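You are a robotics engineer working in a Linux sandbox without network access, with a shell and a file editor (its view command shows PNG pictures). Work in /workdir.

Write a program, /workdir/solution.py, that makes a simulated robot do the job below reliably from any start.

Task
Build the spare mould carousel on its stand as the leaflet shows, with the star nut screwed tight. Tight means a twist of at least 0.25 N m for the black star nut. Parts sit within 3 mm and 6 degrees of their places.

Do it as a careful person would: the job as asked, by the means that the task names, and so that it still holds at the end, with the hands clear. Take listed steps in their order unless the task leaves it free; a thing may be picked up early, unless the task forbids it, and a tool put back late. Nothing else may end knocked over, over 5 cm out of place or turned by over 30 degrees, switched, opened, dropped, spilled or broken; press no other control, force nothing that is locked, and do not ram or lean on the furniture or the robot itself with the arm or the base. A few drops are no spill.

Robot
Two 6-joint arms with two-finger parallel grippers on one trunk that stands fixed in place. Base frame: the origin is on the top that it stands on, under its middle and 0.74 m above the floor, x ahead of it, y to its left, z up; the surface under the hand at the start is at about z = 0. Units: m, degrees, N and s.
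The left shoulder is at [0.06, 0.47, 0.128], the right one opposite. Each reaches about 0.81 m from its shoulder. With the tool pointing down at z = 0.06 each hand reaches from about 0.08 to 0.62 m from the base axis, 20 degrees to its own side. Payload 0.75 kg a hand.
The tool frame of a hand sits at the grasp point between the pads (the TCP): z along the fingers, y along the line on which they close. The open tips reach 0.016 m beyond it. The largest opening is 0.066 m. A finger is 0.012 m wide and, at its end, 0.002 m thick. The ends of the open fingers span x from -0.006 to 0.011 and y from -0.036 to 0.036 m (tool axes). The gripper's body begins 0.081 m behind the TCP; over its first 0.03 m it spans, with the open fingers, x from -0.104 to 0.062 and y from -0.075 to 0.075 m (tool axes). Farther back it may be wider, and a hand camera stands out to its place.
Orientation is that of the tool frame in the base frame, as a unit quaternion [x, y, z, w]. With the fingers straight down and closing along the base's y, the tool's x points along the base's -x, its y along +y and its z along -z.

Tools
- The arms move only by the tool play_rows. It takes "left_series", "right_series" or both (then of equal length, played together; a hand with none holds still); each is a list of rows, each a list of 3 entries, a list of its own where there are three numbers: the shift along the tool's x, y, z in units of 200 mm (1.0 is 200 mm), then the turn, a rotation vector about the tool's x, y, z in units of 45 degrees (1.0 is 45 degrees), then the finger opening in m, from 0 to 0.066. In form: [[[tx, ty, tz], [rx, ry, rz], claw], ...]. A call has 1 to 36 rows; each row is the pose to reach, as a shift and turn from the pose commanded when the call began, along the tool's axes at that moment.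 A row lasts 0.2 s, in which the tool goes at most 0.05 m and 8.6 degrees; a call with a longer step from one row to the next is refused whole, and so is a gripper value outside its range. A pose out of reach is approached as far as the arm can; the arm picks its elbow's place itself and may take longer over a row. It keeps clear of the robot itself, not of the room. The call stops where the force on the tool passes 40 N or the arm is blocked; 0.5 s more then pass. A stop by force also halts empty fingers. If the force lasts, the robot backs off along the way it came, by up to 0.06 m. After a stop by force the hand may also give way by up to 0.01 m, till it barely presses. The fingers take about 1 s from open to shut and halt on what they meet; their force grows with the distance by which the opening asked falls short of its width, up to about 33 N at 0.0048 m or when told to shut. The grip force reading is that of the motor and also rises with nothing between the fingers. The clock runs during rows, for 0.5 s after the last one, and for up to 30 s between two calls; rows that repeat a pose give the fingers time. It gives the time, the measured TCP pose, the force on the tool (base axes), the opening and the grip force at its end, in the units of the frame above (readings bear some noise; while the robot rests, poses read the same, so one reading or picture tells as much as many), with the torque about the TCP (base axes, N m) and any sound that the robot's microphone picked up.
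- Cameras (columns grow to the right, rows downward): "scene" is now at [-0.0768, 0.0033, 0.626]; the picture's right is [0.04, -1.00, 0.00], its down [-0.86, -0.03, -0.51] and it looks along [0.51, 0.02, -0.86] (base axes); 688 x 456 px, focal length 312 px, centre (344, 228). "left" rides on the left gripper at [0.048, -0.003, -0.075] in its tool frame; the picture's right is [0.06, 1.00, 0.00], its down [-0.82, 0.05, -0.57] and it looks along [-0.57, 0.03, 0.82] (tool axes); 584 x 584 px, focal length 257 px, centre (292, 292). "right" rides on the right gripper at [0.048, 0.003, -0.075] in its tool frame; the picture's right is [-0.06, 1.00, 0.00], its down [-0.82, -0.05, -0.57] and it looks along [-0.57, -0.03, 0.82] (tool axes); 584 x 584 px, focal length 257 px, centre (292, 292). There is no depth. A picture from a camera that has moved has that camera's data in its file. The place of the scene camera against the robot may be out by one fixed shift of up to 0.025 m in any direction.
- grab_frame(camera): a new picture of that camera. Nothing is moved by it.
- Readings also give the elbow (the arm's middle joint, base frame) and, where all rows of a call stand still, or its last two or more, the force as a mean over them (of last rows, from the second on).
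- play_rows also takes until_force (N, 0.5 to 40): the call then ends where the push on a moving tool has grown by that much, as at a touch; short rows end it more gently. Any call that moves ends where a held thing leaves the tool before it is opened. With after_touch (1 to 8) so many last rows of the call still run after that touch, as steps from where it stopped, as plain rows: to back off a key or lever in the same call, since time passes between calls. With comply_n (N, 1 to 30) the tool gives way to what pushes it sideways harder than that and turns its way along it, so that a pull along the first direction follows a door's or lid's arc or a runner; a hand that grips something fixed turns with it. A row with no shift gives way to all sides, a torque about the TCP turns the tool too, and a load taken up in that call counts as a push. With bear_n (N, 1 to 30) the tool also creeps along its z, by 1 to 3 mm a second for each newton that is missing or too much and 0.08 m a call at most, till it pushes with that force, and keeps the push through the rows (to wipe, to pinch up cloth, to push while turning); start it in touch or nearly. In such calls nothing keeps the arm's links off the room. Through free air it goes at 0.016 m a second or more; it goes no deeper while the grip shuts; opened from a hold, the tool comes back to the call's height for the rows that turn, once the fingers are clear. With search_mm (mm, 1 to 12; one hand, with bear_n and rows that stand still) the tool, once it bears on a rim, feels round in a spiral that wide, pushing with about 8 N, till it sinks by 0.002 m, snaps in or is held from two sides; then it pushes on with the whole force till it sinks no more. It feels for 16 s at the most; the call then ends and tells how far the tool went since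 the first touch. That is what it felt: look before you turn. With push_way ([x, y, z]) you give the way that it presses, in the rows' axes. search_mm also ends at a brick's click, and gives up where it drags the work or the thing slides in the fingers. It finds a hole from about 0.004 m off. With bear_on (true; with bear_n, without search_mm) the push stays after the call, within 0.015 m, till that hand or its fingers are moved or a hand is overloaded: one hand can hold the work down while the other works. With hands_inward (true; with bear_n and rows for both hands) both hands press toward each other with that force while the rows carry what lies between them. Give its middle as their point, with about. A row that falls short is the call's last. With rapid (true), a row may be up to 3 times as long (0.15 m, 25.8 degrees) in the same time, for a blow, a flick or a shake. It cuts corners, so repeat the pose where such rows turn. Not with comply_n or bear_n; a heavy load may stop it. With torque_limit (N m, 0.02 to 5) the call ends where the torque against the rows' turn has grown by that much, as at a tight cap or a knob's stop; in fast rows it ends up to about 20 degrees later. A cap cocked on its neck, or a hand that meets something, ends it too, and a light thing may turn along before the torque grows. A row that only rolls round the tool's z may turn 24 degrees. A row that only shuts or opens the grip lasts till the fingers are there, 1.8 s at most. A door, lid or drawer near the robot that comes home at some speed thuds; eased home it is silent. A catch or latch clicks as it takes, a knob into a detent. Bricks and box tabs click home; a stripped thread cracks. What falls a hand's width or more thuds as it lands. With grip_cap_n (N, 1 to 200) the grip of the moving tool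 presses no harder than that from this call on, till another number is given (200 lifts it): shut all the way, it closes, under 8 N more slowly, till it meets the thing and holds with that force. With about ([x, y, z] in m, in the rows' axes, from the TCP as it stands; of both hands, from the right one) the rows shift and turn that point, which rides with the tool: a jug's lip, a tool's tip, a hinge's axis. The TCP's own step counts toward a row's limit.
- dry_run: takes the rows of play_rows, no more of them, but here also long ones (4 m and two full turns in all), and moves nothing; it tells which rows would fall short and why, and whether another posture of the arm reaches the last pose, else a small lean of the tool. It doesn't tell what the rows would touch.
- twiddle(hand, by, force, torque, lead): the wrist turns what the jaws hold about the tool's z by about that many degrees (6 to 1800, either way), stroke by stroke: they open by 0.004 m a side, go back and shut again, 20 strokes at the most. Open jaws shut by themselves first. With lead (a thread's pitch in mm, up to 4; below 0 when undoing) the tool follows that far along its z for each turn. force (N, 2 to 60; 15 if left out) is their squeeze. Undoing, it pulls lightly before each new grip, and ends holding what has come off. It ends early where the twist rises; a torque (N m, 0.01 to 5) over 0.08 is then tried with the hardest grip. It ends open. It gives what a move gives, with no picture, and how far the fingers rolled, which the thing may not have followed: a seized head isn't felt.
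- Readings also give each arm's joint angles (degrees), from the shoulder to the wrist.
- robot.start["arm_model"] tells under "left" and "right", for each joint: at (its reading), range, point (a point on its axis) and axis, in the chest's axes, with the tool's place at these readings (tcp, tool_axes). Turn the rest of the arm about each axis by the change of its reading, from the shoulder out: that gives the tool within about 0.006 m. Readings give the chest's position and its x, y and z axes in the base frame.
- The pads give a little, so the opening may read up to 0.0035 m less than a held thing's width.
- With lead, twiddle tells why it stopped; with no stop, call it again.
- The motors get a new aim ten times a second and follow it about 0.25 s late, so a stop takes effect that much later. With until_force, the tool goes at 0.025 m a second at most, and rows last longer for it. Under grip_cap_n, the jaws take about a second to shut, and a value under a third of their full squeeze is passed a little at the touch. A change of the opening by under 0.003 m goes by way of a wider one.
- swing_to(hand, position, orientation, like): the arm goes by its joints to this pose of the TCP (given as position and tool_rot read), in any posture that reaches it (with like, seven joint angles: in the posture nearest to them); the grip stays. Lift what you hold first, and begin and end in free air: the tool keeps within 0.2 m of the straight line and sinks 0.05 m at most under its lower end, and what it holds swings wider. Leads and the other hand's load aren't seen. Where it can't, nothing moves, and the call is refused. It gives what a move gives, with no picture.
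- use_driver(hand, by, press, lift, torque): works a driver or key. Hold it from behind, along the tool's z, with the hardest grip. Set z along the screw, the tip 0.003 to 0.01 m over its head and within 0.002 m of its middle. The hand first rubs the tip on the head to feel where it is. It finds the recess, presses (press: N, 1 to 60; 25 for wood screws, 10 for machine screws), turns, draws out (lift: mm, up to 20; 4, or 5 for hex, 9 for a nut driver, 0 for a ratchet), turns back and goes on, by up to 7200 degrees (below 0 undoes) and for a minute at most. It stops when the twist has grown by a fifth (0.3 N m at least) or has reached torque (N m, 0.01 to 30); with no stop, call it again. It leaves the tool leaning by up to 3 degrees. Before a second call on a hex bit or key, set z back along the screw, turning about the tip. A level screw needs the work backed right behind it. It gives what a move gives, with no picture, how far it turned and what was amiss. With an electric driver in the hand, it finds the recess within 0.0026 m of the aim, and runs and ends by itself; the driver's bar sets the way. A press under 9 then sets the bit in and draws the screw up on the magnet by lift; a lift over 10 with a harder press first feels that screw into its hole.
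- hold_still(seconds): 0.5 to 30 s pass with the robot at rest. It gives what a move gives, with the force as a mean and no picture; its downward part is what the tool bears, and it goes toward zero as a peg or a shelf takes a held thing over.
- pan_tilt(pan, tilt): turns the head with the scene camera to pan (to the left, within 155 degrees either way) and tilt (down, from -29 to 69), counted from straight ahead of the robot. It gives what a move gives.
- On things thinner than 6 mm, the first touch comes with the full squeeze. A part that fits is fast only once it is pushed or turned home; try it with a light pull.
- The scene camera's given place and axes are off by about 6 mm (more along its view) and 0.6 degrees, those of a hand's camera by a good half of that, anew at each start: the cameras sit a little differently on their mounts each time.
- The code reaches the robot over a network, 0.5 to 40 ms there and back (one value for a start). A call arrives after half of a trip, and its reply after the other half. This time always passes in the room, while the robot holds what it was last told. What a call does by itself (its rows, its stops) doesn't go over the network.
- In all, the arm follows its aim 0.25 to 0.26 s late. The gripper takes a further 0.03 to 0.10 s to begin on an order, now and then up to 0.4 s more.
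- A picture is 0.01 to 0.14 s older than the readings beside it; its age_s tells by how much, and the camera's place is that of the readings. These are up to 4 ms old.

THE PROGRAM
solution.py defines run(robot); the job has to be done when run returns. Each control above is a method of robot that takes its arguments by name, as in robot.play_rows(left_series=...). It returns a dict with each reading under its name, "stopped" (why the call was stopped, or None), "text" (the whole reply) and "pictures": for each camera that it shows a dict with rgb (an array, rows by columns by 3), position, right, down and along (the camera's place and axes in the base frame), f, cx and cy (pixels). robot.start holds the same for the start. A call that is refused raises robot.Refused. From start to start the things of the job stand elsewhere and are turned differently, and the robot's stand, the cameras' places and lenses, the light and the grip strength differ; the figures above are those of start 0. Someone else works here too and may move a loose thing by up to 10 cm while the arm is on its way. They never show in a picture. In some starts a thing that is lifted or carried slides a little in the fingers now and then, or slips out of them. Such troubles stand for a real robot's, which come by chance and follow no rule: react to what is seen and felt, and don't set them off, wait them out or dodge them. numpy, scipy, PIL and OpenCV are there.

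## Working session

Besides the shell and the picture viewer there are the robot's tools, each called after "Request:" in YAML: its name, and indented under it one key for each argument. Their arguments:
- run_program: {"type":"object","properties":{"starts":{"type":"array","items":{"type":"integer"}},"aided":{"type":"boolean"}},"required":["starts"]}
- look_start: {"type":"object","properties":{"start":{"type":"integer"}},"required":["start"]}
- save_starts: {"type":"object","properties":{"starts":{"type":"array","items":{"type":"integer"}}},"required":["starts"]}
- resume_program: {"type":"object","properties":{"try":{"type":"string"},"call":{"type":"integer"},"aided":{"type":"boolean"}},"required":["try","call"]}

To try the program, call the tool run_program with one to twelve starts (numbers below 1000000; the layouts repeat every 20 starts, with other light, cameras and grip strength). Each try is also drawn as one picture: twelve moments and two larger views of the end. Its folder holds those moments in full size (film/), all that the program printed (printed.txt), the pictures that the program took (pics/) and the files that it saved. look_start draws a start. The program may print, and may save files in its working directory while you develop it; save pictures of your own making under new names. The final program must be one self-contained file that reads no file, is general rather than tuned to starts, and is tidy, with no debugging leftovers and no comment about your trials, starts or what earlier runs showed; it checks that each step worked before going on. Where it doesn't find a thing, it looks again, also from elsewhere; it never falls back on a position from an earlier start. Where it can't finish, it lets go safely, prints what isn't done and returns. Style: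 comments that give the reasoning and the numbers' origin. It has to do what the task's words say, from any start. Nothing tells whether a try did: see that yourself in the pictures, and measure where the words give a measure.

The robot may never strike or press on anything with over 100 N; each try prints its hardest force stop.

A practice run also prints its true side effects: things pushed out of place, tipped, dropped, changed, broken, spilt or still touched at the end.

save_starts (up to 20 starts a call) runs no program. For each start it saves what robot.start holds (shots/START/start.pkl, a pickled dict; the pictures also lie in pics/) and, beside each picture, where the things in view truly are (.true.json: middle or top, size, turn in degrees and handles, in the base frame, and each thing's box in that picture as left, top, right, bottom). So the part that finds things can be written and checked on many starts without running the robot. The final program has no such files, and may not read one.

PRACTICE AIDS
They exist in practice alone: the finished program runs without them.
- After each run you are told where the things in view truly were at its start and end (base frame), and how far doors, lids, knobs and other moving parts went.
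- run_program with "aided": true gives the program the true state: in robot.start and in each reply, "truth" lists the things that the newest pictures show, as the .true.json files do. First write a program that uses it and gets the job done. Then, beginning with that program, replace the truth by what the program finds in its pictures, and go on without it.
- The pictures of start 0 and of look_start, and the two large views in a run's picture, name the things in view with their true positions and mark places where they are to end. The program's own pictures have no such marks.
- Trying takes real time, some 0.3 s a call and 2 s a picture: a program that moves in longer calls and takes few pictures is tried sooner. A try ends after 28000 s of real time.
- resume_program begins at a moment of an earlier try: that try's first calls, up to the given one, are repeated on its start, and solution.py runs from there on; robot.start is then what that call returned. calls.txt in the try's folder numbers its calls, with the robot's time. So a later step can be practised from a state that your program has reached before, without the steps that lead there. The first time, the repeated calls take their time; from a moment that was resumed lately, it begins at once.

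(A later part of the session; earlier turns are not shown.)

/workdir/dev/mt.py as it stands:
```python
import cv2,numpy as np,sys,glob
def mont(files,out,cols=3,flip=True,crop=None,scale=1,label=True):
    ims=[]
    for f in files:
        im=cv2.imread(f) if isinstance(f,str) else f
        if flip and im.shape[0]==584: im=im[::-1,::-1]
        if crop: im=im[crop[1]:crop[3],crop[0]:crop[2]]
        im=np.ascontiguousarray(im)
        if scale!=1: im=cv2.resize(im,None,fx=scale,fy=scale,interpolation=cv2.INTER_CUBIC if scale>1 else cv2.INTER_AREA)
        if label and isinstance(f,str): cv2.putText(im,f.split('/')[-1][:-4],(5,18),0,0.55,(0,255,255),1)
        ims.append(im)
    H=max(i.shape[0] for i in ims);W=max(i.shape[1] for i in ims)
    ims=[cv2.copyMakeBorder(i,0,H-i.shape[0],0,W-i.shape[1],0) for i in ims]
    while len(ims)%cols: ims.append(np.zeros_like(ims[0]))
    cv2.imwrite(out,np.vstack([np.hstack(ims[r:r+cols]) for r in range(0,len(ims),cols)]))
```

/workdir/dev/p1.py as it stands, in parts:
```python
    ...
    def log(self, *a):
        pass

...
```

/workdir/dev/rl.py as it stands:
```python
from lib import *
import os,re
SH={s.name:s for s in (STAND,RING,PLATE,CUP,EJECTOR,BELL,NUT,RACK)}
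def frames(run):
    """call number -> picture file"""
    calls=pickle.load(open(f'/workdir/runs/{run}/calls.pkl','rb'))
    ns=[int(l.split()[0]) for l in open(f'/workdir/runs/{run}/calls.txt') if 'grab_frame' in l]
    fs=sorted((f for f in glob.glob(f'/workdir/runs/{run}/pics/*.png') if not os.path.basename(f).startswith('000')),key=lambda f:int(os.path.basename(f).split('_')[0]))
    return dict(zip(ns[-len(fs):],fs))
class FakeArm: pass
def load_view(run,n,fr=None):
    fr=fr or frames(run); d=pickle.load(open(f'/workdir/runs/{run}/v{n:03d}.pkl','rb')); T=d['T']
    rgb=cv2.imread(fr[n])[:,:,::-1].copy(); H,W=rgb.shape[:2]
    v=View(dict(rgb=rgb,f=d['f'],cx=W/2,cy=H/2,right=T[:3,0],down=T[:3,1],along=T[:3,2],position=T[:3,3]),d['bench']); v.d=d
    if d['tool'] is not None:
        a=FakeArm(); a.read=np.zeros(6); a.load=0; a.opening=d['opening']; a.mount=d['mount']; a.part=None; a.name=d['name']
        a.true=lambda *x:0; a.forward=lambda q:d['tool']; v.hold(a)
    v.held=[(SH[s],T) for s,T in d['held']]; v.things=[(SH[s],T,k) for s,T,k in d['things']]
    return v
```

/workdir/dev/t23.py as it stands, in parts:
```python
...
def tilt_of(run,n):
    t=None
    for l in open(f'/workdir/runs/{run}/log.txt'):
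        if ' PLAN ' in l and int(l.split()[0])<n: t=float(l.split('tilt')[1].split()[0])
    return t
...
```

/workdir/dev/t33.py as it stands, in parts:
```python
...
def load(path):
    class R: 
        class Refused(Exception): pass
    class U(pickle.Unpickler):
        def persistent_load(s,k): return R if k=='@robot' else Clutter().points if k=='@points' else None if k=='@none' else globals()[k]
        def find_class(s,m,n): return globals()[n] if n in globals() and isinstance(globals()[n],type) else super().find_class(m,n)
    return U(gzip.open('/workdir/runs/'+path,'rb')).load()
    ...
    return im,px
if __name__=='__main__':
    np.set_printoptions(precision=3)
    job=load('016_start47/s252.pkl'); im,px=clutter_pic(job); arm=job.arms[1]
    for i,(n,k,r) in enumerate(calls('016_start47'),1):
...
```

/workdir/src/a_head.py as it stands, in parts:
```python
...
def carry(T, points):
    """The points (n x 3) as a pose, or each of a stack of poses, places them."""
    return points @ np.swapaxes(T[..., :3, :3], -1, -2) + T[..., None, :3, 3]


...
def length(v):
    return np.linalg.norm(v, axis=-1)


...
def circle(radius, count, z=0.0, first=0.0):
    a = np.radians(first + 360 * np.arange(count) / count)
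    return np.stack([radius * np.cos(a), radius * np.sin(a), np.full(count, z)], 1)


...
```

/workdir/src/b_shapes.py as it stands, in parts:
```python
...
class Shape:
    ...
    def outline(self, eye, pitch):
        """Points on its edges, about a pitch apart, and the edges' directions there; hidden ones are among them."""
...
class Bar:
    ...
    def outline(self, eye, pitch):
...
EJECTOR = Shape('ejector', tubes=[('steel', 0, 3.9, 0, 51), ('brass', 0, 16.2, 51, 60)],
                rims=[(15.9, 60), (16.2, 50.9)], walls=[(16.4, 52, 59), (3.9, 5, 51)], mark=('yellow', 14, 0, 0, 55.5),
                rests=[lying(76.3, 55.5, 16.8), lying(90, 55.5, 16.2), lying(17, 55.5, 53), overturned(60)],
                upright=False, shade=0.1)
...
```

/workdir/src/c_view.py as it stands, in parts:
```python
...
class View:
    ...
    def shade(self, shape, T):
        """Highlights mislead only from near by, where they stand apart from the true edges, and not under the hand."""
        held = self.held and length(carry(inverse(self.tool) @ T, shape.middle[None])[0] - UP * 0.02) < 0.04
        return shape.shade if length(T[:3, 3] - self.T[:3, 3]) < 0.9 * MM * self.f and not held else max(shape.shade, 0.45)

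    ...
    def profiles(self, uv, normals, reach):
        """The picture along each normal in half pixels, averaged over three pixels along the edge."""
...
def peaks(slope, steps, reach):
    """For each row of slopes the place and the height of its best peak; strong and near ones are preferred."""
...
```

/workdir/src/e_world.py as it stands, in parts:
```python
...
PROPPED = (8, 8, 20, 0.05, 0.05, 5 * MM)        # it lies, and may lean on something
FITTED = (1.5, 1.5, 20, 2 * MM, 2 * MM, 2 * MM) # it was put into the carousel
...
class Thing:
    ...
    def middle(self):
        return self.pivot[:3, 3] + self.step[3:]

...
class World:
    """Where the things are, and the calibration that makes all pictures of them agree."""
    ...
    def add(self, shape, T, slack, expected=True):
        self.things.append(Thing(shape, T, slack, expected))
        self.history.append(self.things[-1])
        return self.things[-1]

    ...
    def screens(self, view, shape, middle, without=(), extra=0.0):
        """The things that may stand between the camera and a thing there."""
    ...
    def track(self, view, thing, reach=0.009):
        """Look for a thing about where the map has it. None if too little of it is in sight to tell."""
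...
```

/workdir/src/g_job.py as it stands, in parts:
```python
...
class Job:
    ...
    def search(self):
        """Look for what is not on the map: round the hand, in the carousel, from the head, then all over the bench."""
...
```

View /workdir/view/a.png

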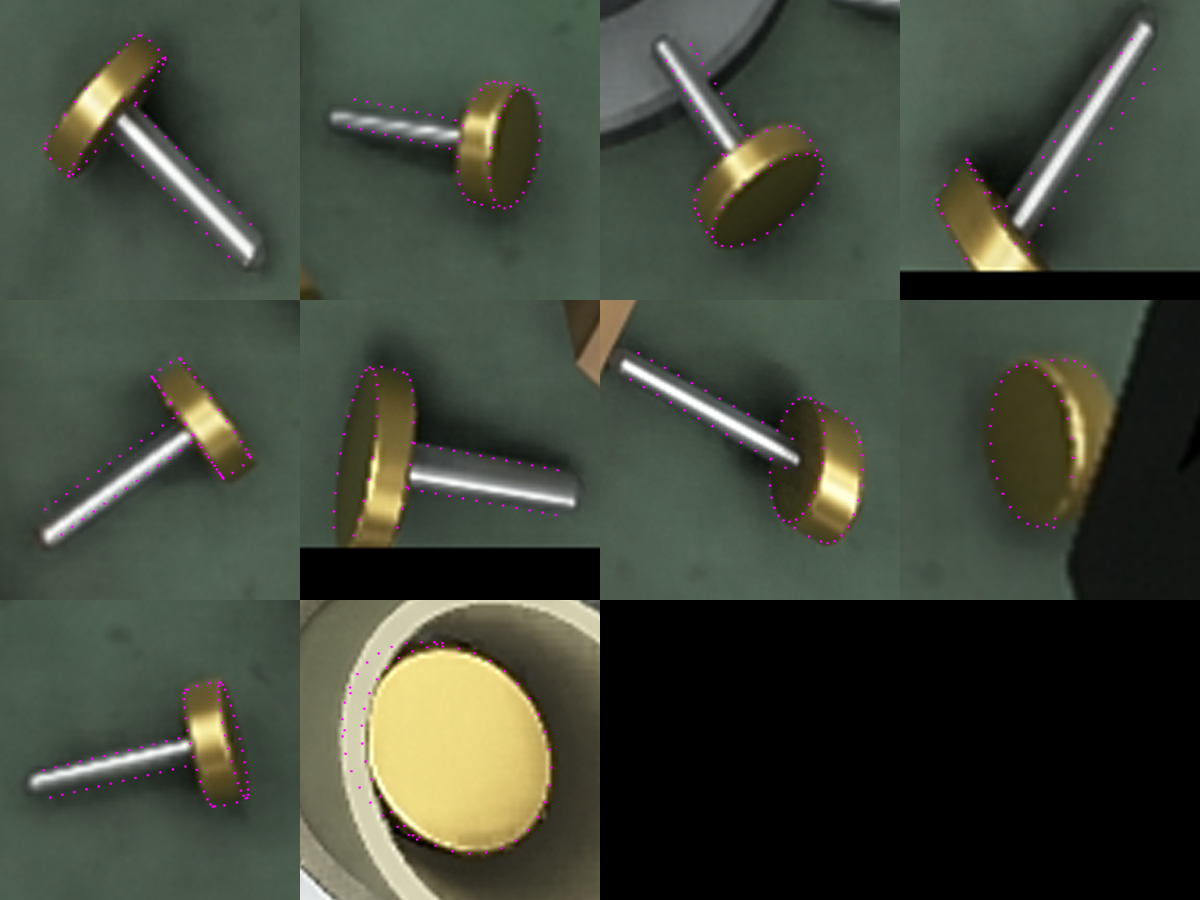

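```bash
cd /workdir/dev; ls ../runs/016_start47/s2*; sed -i 's/s252.pkl/s250.pkl/' t33.py; python3 t33.py
```

```text
../runs/016_start47/s212.pkl
../runs/016_start47/s229.pkl
../runs/016_start47/s250.pkl
../runs/016_start47/s261.pkl
../runs/016_start47/s272.pkl
../runs/016_start47/s296.pkl
253 play_rows elbow [-0.017 -0.485  0.424] wrist [ 0.267 -0.43   0.5  ] tool [ 0.269 -0.429  0.301] [  9. -27. 102.   5. 104.   8.] False
254 play_rows elbow [ 0.247 -0.479  0.37 ] wrist [ 0.526 -0.493  0.261] tool [ 0.549 -0.412  0.08 ] [ -4.  26.  86.  32.  65. -58.] False
256 play_rows elbow [ 0.255 -0.48   0.364] wrist [ 0.535 -0.494  0.257] tool [ 0.554 -0.409  0.078] [ -4.  28.  83.  33.  67. -61.] False
257 play_rows elbow [ 0.255 -0.48   0.364] wrist [ 0.535 -0.494  0.257] tool [ 0.555 -0.409  0.078] [ -4.  28.  83.  33.  67. -61.] False
258 play_rows elbow [ 0.255 -0.48   0.364] wrist [ 0.535 -0.494  0.257] tool [ 0.554 -0.408  0.078] [ -4.  28.  83.  33.  67. -61.] False
259 play_rows elbow [ 0.255 -0.48   0.364] wrist [ 0.535 -0.494  0.258] tool [ 0.555 -0.409  0.078] [ -4.  28.  83.  33.  67. -61.] True
260 play_rows elbow [ 0.249 -0.481  0.369] wrist [ 0.536 -0.496  0.285] tool [ 0.553 -0.411  0.105] [ -5.  26.  80.  32.  72. -58.] False
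261 swing_to elbow [ 0.254 -0.481  0.364] wrist [ 0.54  -0.497  0.274] tool [ 0.551 -0.411  0.094] [ -5.  28.  80.  32.  72. -58.] False
262 play_rows elbow [ 0.291 -0.442  0.327] wrist [ 0.581 -0.407  0.26 ] tool [ 0.55  -0.398  0.063] [ 5. 38. 66.  9. 85. 75.] False
263 play_rows elbow [ 0.299 -0.416  0.312] wrist [ 0.587 -0.35   0.265] tool [ 0.556 -0.385  0.071] [ 11.  41.  58.  -3.  92. 140.] False
265 play_rows elbow [ 0.297 -0.418  0.315] wrist [ 0.585 -0.354  0.263] tool [ 0.557 -0.39   0.068] [ 11.  41.  60.  -3.  90. 141.] False
266 play_rows elbow [ 0.297 -0.417  0.314] wrist [ 0.585 -0.352  0.261] tool [ 0.557 -0.388  0.067] [ 11.  41.  60.  -3.  90. 141.] False
267 play_rows elbow [ 0.297 -0.416  0.313] wrist [ 0.586 -0.351  0.262] tool [ 0.557 -0.387  0.067] [ 11.  41.  59.  -3.  90. 141.] False
268 play_rows elbow [ 0.297 -0.416  0.314] wrist [ 0.585 -0.351  0.26 ] tool [ 0.556 -0.387  0.066] [ 11.  41.  60.  -3.  90. 141.] False
269 play_rows elbow [ 0.297 -0.415  0.313] wrist [ 0.585 -0.349  0.26 ] tool [ 0.556 -0.386  0.066] [ 12.  41.  60.  -3.  90. 141.] False
270 play_rows elbow [ 0.295 -0.419  0.317] wrist [ 0.584 -0.356  0.264] tool [ 0.559 -0.392  0.069] [ 11.  40.  61.  -3.  89. 141.] True
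271 play_rows elbow [ 0.295 -0.419  0.317] wrist [ 0.587 -0.355  0.29 ] tool [ 0.557 -0.391  0.096] [ 11.  40.  56.  -3.  95. 140.] False
272 swing_to elbow [ 0.299 -0.418  0.312] wrist [ 0.59  -0.354  0.276] tool [ 0.555 -0.392  0.083] [ 11.  41.  56.  -3.  95. 140.] False
273 play_rows elbow [ 0.282 -0.46   0.338] wrist [ 0.564 -0.448  0.236] tool [ 0.541 -0.4    0.043] [ 1. 35. 75. 20. 77.  8.] False
274 play_rows elbow [ 0.265 -0.48   0.355] wrist [ 0.537 -0.494  0.229] tool [ 0.542 -0.41   0.047] [ -4.  30.  85.  32.  67. -61.] False
276 play_rows elbow [ 0.265 -0.481  0.355] wrist [ 0.537 -0.494  0.23 ] tool [ 0.547 -0.41   0.05 ] [ -4.  30.  85.  33.  66. -61.] False
277 play_rows elbow [ 0.264 -0.481  0.356] wrist [ 0.538 -0.495  0.233] tool [ 0.548 -0.41   0.052] [ -4.  30.  84.  33.  66. -61.] False
278 play_rows elbow [ 0.263 -0.481  0.356] wrist [ 0.537 -0.495  0.234] tool [ 0.548 -0.41   0.053] [ -4.  30.  85.  33.  66. -61.] False
279 play_rows elbow [ 0.263 -0.48   0.357] wrist [ 0.537 -0.494  0.235] tool [ 0.549 -0.41   0.054] [ -4.  30.  84.  33.  66. -61.] False
280 play_rows elbow [ 0.262 -0.481  0.357] wrist [ 0.537 -0.495  0.236] tool [ 0.548 -0.41   0.056] [ -4.  30.  84.  33.  66. -61.] False
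281 play_rows elbow [ 0.262 -0.481  0.358] wrist [ 0.536 -0.495  0.238] tool [ 0.549 -0.41   0.057] [ -4.  29.  84.  33.  66. -61.] False
282 play_rows elbow [ 0.274 -0.475  0.346] wrist [ 0.539 -0.481  0.205] tool [ 0.55  -0.396  0.024] [ -3.  33.  86.  34.  62. -61.] False
283 play_rows elbow [ 0.273 -0.474  0.347] wrist [ 0.538 -0.479  0.207] tool [ 0.551 -0.395  0.026] [ -3.  32.  86.  34.  62. -62.] False
284 play_rows elbow [ 0.273 -0.474  0.347] wrist [ 0.538 -0.479  0.207] tool [ 0.552 -0.395  0.026] [ -3.  32.  86.  34.  61. -62.] False
285 play_rows elbow [ 0.273 -0.474  0.347] wrist [ 0.538 -0.479  0.207] tool [ 0.552 -0.395  0.026] [ -3.  32.  86.  34.  61. -62.] False
286 play_rows elbow [ 0.26  -0.474  0.359] wrist [ 0.537 -0.479  0.244] tool [ 0.55  -0.396  0.064] [ -3.  29.  84.  32.  66. -59.] False
287 play_rows elbow [ 0.153 -0.299  0.364] wrist [ 0.295 -0.036  0.331] tool [ 0.409 -0.091  0.177] [ 60.  28.  69. -34.  83. -81.] False
288 play_rows elbow [ 0.106 -0.271  0.356] wrist [0.171 0.013 0.285] tool [ 0.333 -0.013  0.172] [ 76.  30.  74. -51.  79. -84.] False
```

View /workdir/view/a.png

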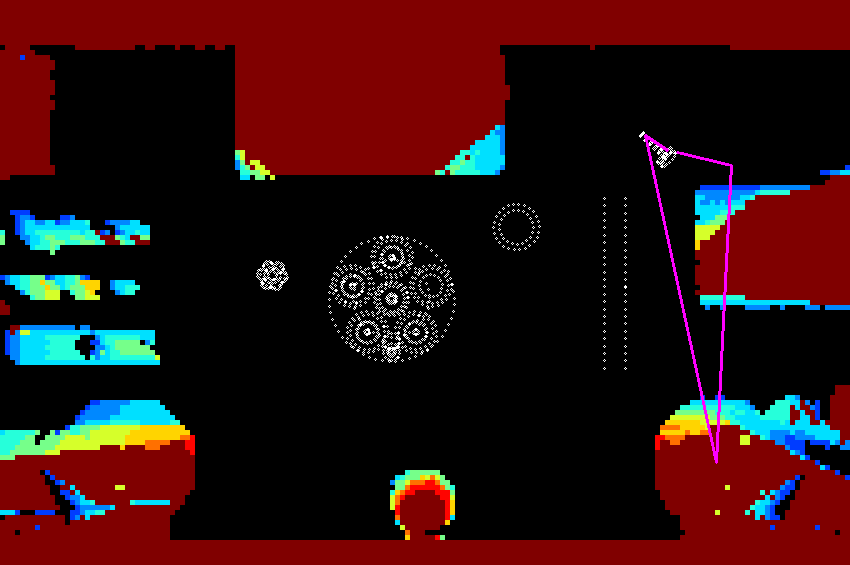

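View /workdir/runs/016_start47/film/09_643s.png

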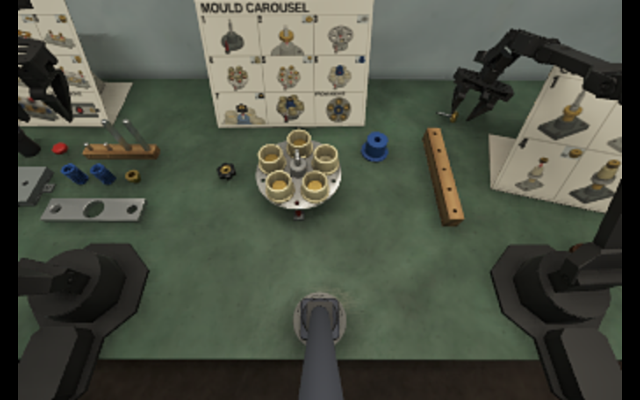

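```bash
cd /workdir; awk '$1>=214 && $1<=264' runs/016_start43/log.txt | cut -c1-180; cd dev; python3 -c "
from mt import mont
import glob
fs=[f for f in sorted(glob.glob('/workdir/runs/016_start43/o*.jpg')) if 233<=int(f[-7:-4])<=264]
mont(fs,'/workdir/view/a.png',4,scale=.7)"
```

```text
214   look right step [ 0.02  0.04  0.03  0.42 -0.31 -0.01] mo9/1 mo9/0 ej9/0 | map 16
214 placed True [-0.05  0.19 -7.23  0.84  0.22 -0.24]
214 PLAN ejector [ 0.45 -0.41  0.01] right tilt 65 cost 1.676 final
216   look right step [-0.04 -0.01  0.   -0.2   0.74 -0.27] ra8/2 be9/2 ej5/4 | map 16
216 pick ejector moved [-0.38 -1.14  0.93] room 1.516
220 at [0.32 0.21 0.  ]
221 grip 0.0316
225 held (0.86, 0.53, array([-1.08,  1.23,  0.17, -1.  , -0.86, -0.15]))
225   look right step [-0.06 -0.01 -0.03  0.11  0.88  0.29] mo8/1 mo9/3 mo9/2 mo9/2 | map 15
229 sinks 42 [ 0.86 -1.02 42.38]
230 sinks 37 [ 0.63 -1.16 38.61]
233   look right step [-0.01 -0.04 -0.01  0.06  0.53 -0.25] mo9/2 mo9/1 mo9/1 mo10/1 mo9/0 | map 16
233 placed False [0. 0. 0. 0. 0. 0.]
235   look right step [-0.01  0.03  0.09  0.47 -0.14  0.14] ej8/3 pl10/1 mo9/2 mo9/1 mo8/2 ej10/1 ej10/1 mo8/0 | map 16
235 PLAN ejector [ 0.29 -0.17  0.01] right tilt 90 cost 2.85 [ 0.12 -0.27  0.  ]
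237   look right step [ 0.14  0.01  0.03  0.17 -0.37 -0.07] ej7/4 mo8/2 mo9/4 mo9/3 mo8/0 | map 16
237 pick ejector moved [ 0.15  0.11 -0.09] room 1.351
240 at [-0.47 -0.85  0.43]
241 grip 0.0316
244 held (0.67, 0.87, array([-0.14,  0.12,  0.02, -0.14,  0.09, -0.28]))
244   look right step [ 0.17 -0.03  0.06 -0.15 -0.54  0.2 ]  | map 15
246 sinks -0.5 [0.66 1.16 0.46]
249   look right step [ 0.13  0.06  0.    0.2  -0.49  0.31] ej6/0 | map 16
249 placed True [-1.8   0.11  0.36  0.35 -0.34  1.15]
249 PLAN cup mould [ 0.29 -0.06  0.08] right tilt 30 cost 2.715 final
251   look right step [-0.02 -0.01  0.   -0.21  0.03 -0.06] mo9/1 mo9/1 mo9/0 mo9/1 mo9/0 | map 16
251 pick cup mould moved [ 3.15 -8.15  1.29] room 1.551
253 at [-0.06 -0.44  0.35]
254 grip 0.0549
257 held (0.95, 0.95, array([ 0.01,  0.04, -0.02, -0.43,  0.21, -0.13]))
257   look right step [ 0.08 -0.05 -0.   -0.35 -0.08 -0.37] mo9/1 mo9/1 | map 15
261 sinks -1 [ 0.09 -0.68 -0.08]
264   look right step [-0.03 -0.06  0.06 -0.04  0.11  0.05] pl9/1 mo9/1 mo9/1 mo9/1 mo9/1 ej10/1 mo9/0 | map 16
264 placed True [-0.02 -0.03  0.57  0.26 -0.2  -0.01]
264 PLAN ejector [ 0.12 -0.24  0.01] right tilt 35 cost 2.976 final
```

View /workdir/view/a.png

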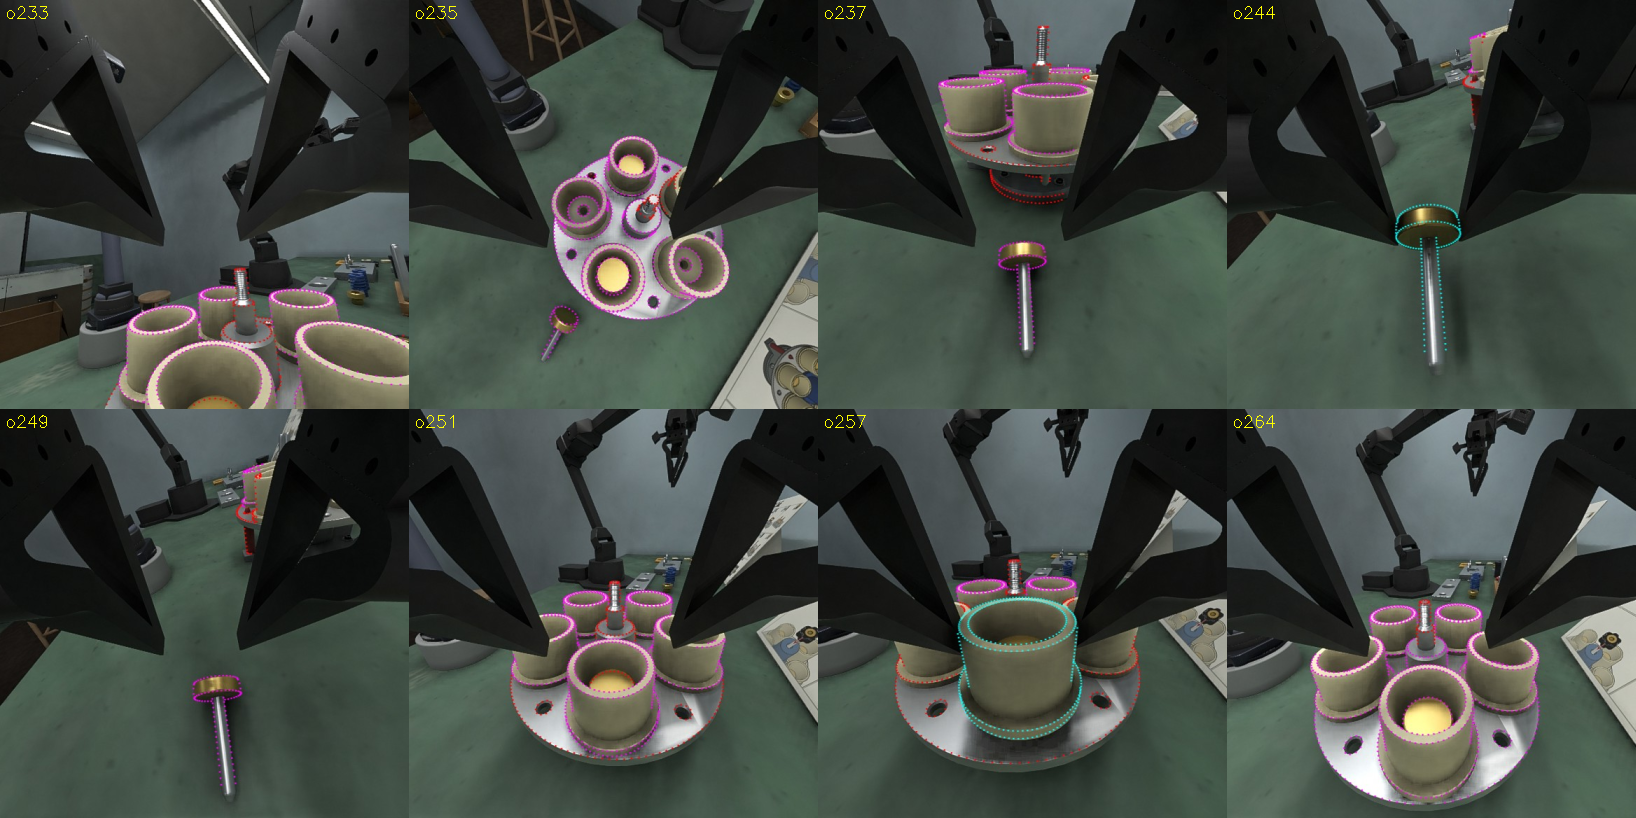

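```bash
cd /workdir; awk '($1>=227 && $1<=229)||($1>=272 && $1<=281)||($1>=311 && $1<=366)' runs/016_start51/log.txt | cut -c1-150; cd dev; python3 -c "
from mt import mont
r='/workdir/runs/016_start51/o%03d.jpg'
mont([r%n for n in (229,276,313,318,327,333,339,346,356,359,361,367)if __import__('os').path.exists(r%n)],'/workdir/view/a.png',4,scale=.75)"
```

```text
227   look right step [ 0.03 -0.07  0.09  0.11 -0.14 -0.44] mo9/1 mo9/1 mo8/1 ej9/0 | map 16
227 placed True [ 0.02  0.13 -0.01  0.77 -0.21  0.47]
227 PLAN ejector [ 0.3  -0.29  0.03] right tilt 20 cost 1.317 final
229   look right step [ 0.04 -0.12 -0.08 -0.6   0.79 -0.09] ra9/2 ej6/4 ej8/0 | map 16
229 pick ejector moved [ 1.99 -1.22 -2.56] room -0.1247
229 TROUBLE there is no room at the ejector
229 PLAN ejector [ 0.41 -0.24  0.01] right tilt 55 cost 1.618 final
272   look right step [ 0.04  0.03  0.09 -0.23  0.6   0.22] pl9/2 mo7/2 mo8/1 mo9/1 mo8/1 ej10/0 ej10/1 ej10/0 | map 16
272 PLAN ejector [ 0.3  -0.28  0.03] right tilt 20 cost 5.187 final
276   look right step [ 0.03  0.05  0.01  0.3  -0.02 -0.52] ra10/1 be9/1 | map 15
276 TROUBLE the ejector is not where it was
276 SEARCH ['ejector']
279   look right step [-0.05 -0.01  0.01 -0.18  0.32 -0.01] ra9/2 ej8/0 | map 16
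281   look right step [-0.02 -0.03  0.   -0.3   0.06  0.2 ] ra10/1 be8/1 ej10/0 | map 16
281 PLAN ejector [ 0.15 -0.    0.01] right tilt 90 cost 3.304 [ 0.12 -0.31  0.  ]
311   look right step [ 0.04 -0.02  0.04  0.82 -0.41 -0.33] mo9/1 mo9/2 mo10/0 ej9/0 | map 16
311 placed True [ 0.02  0.04  0.18  0.11 -0.19  0.08]
313   look right step [-0.01 -0.02 -0.04 -0.42  0.04  0.35] ra10/1 be8/2 ej9/1 | map 16
313 TROUBLE there is no way to take the ejector
315   look right step [ 0.05  0.01 -0.1  -0.3   0.03  0.33] ra9/2 be7/2 ej7/4 | map 16
315 TROUBLE there is no way to take the ejector
315 PLAN ejector [ 0.3  -0.29  0.02] right tilt 45 cost 5.176 final
318   look right step [ 0.07  0.    0.05  0.16  0.01 -0.14] ra9/1 be10/2 | map 15
318 TROUBLE the ejector is not where it was
318 SEARCH ['ejector']
321   look right step [-0.04  0.01  0.03 -0.07  0.09 -0.16] ra8/0 ej6/0 | map 16
323   look right step [ 0.05 -0.06  0.03 -0.11 -0.09  0.28] ra10/3 be8/2 ej9/1 | map 16
325   look right step [ 0.07 -0.02 -0.08 -0.32  0.02  0.2 ] ra9/1 be8/2 ej6/3 | map 16
325 TROUBLE there is no way to take the ejector
325 PLAN ejector [ 0.3  -0.29  0.03] right tilt 35 cost 2.613 final
327   look right step [-0.07 -0.07 -0.05 -0.58  0.17 -0.45] ra10/1 be7/3 | map 15
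327 TROUBLE the ejector is not where it was
327 SEARCH ['ejector']
329   look right step [ 0.02 -0.05  0.02 -0.09  0.25 -0.42] ra8/1 ej9/0 | map 16
331   look right step [-0.   -0.03 -0.01 -0.34  0.15 -0.05] ra9/1 be8/1 ej9/1 | map 16
331 PLAN ejector [ 0.3  -0.29  0.02] right tilt -35 cost 6.765 final
333   look right step [-0.02 -0.05  0.09 -0.29 -0.16 -0.23] ra9/1 be6/3 | map 15
333 TROUBLE the ejector is not where it was
333 SEARCH ['ejector']
335   look right step [-0.03  0.04  0.01 -0.01  0.14 -0.33] ra8/1 ej9/0 | map 16
337   look right step [ 0.03 -0.07  0.01 -0.2  -0.03  0.35] ra10/3 be8/1 ej9/1 | map 16
337 PLAN ejector [ 0.3  -0.29  0.02] right tilt -45 cost 9.369 final
339   look right step [-0.02 -0.02  0.09 -0.51  0.15 -0.26] ra9/1 be8/3 ej5/1 | map 16
339 pick ejector moved [-0.75  0.59  0.99] room 0.4944
341 at [ 0.96 -0.26 -0.47]
342 grip 0.0294
346 held (0.49, 0.86, array([ 5.9 , -0.59, -0.42,  1.05,  3.87,  7.89]))
346   look right step [-0.02 -0.05  0.03 -0.77  0.06  0.08] mo9/1 mo8/1 mo8/1 | map 15
346 TROUBLE the ejector does not show clearly in the fingers
349 held (0.57, 0.81, array([ 5.31, -1.22,  0.02,  1.61,  4.45, -5.36]))
349   look right step [0. 0. 0. 0. 0. 0.]  | map 15
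351 held (0.64, 0.81, array([ 0.82, -0.19,  0.  ,  0.14,  0.63,  0.53]))
351   look right step [0. 0. 0. 0. 0. 0.]  | map 15
353 sinks -0.5 [-0.15  0.76  5.48]
356   look right step [ 0.1   0.02  0.12  0.2  -0.73 -0.06] ej7/0 | map 16
356 placed False [0. 0. 0. 0. 0. 0.]
359   look left step [ 0.05  0.04  0.03 -0.13 -0.38 -0.17] mo9/1 ej7/1 | map 16
359 PLAN ejector [0.11 0.21 0.01] left tilt 65 cost 1.961 final
361   look left step [ 0.06  0.03 -0.04  0.24 -0.61 -0.09] mo9/1 | map 15
361 TROUBLE the ejector is not where it was
361 SEARCH ['ejector']
363   look left step [ 0.11  0.    0.08 -0.32 -0.53 -0.08] mo9/1 mo8/1 ej8/0 | map 16
365   look left step [ 0.04 -0.02  0.01 -0.3  -0.38 -0.02] mo9/1 ej7/0 | map 16
365 PLAN ejector [0.11 0.21 0.01] left tilt -35 cost 4.811 final
```

View /workdir/view/a.png

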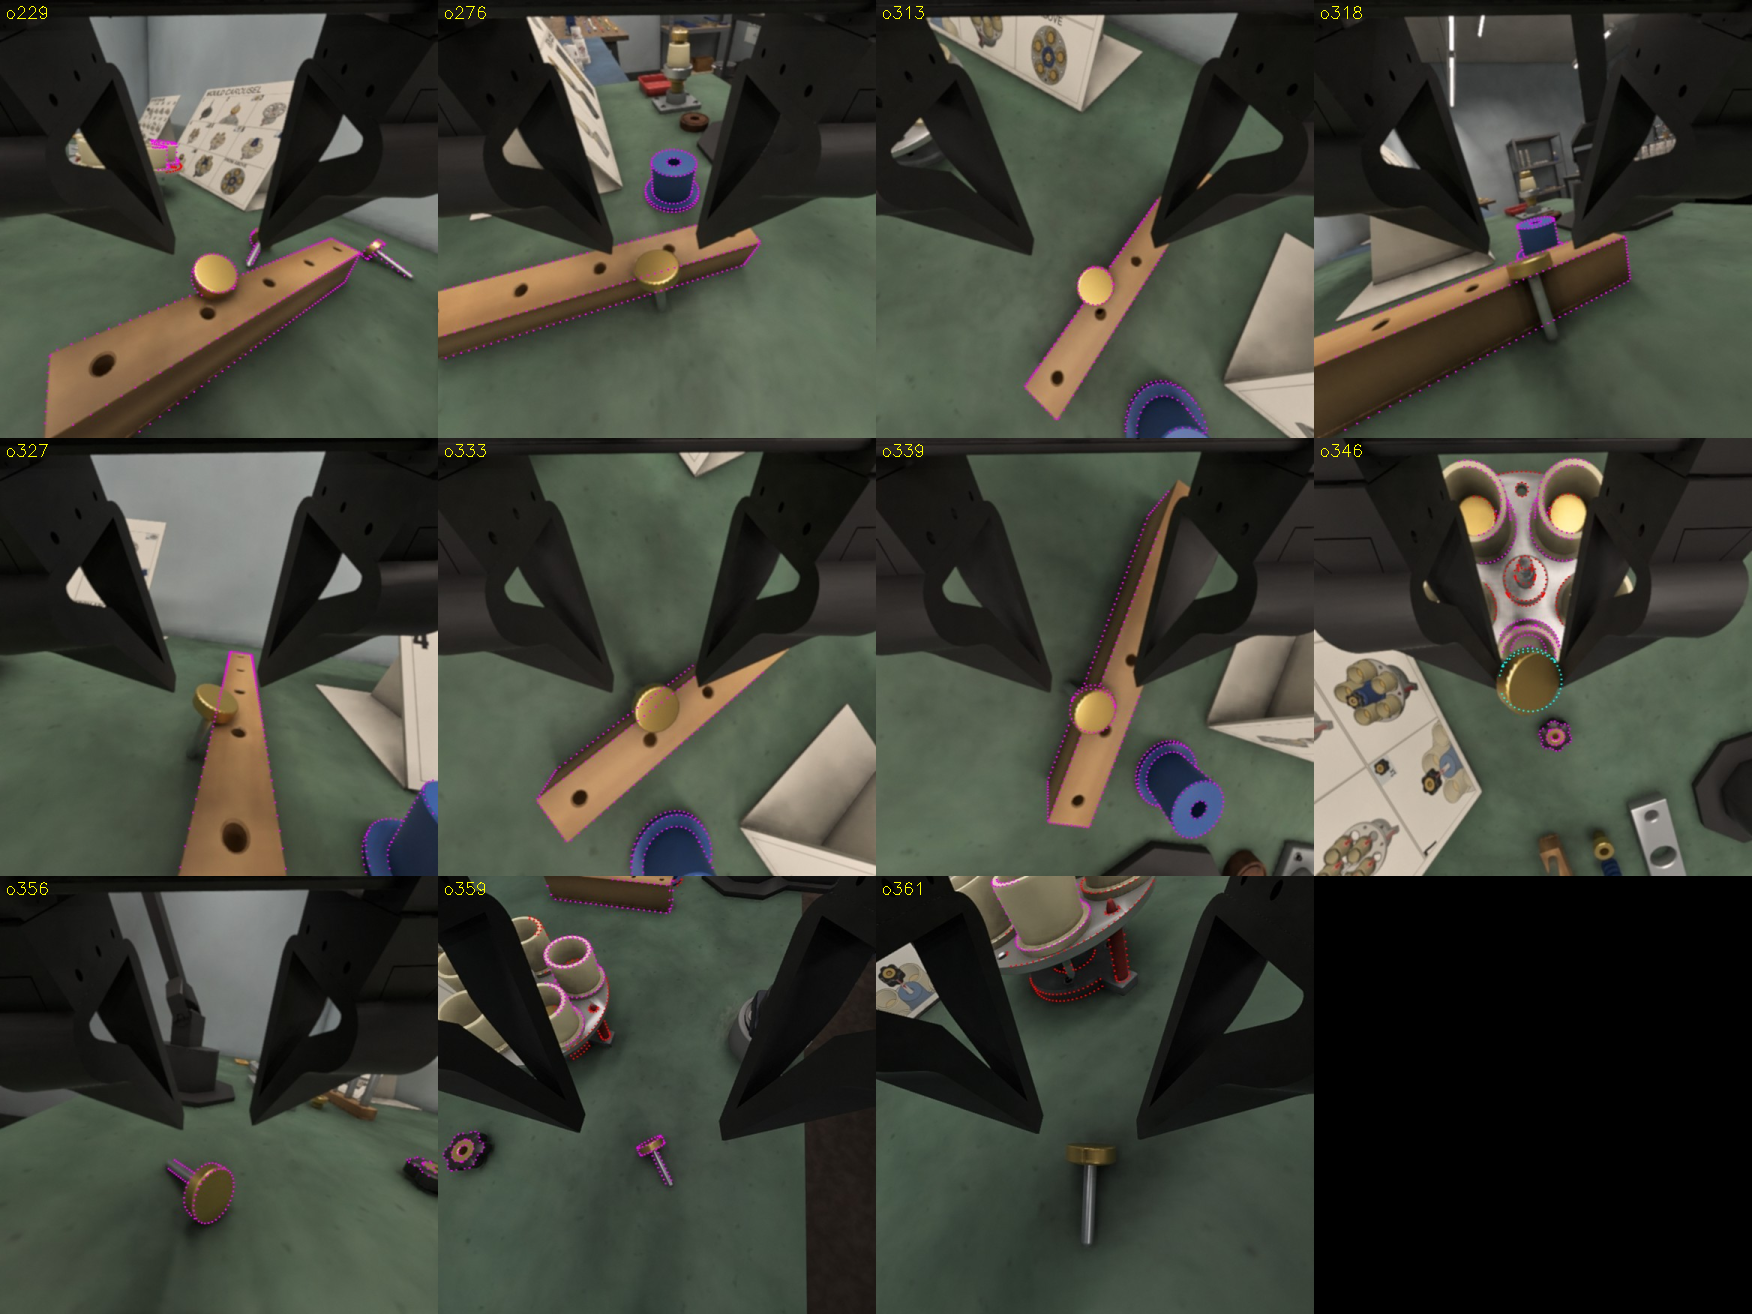

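```bash
cd /workdir/dev; cat > t34.py <<'EOF'
from rl import *
import re
np.set_printoptions(precision=2)
def hovers(run):
    """(call, pose before) of each hover look at an ejector"""
    lines=open(f'/workdir/runs/{run}/log.txt').read().split('\n'); out=[]; last=None; want=None
    for l in lines:
        w=l.split()
        if len(w)>2 and w[1]=='look':
            n=int(w[0])
            if want is not None and last:
                d=pickle.load(open(f'/workdir/runs/{run}/v{last:03d}.pkl','rb'))
                c=[T for s,T,k in d['things'] if s=='ejector']
                if c: out.append((n,min(c,key=lambda T:length(carry(T,EJECTOR.middle[None])[0]-want))))
            want=None; last=n
        if len(w)>2 and w[1]=='PLAN' and w[2]=='ejector': want=np.array(re.search(r'\[(.*?)\]',l).group(1).split(),float)
        if len(w)>2 and w[1]=='TROUBLE': want=None
    return out
def world_of(v,T):
    w=World([])
    for s,T2,k in v.things:
        if not(s is EJECTOR and length(T2[:3,3]-T[:3,3])<.03): w.add(s,T2,FITTED)
    return w
def draw2(v,s,size=330,others=(),text=''):
    _,uv,nr=v.outline(s.shape,s.T,others,pitch=3); c=(uv.min(0)+uv.max(0))/2; r=int(max(np.ptp(uv,axis=0))/2+12); lo=(c-r).astype(int); k=size/(2*r)
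    M=np.array([[k,0,-lo[0]*k+(k-1)/2],[0,k,-lo[1]*k+(k-1)/2]]); im=cv2.warpAffine(v.rgb[:,:,::-1],M,(size,size),flags=cv2.INTER_CUBIC)
    im=(255*(im/255)**.7).astype(np.uint8)
    pr,st=v.profiles(uv,nr,2); off,sg=peaks(length((pr[:,2:]-pr[:,:-2])*[v.shade(s.shape,s.T),1,1]),st[1:-1],2)
    for u,o,g in zip(uv,off,sg): cv2.circle(im,tuple((((u-lo+.5)*k-.5)*16).astype(int).tolist()),16,(255,0,255) if abs(o)<1 and g>3.5 else (255,255,0) if abs(o)<1 else (0,0,255),-1,cv2.LINE_AA,4)
    im=np.ascontiguousarray(im[::-1,::-1]); cv2.putText(im,text,(3,14),0,.45,(0,255,255)); return im
if __name__=='__main__':
    ims=[]
    for run in ['016_start51','016_start43']:
        fr=frames(run)
        for n,T in hovers(run):
            v=load_view(run,n,fr); w=world_of(v,T); t=w.add(EJECTOR,T,PROPPED); s=w.track(v,t)
            ims.append(draw2(v,s,330,w.screens(v,EJECTOR,t.middle,[t]),'%s %d e%.2f c%.2f'%(run[-2:],n,s.edges,s.colours)))
    mont(ims[:20],'/workdir/view/a.png',5)
EOF
python3 t34.py
```

```text
(no output)
```

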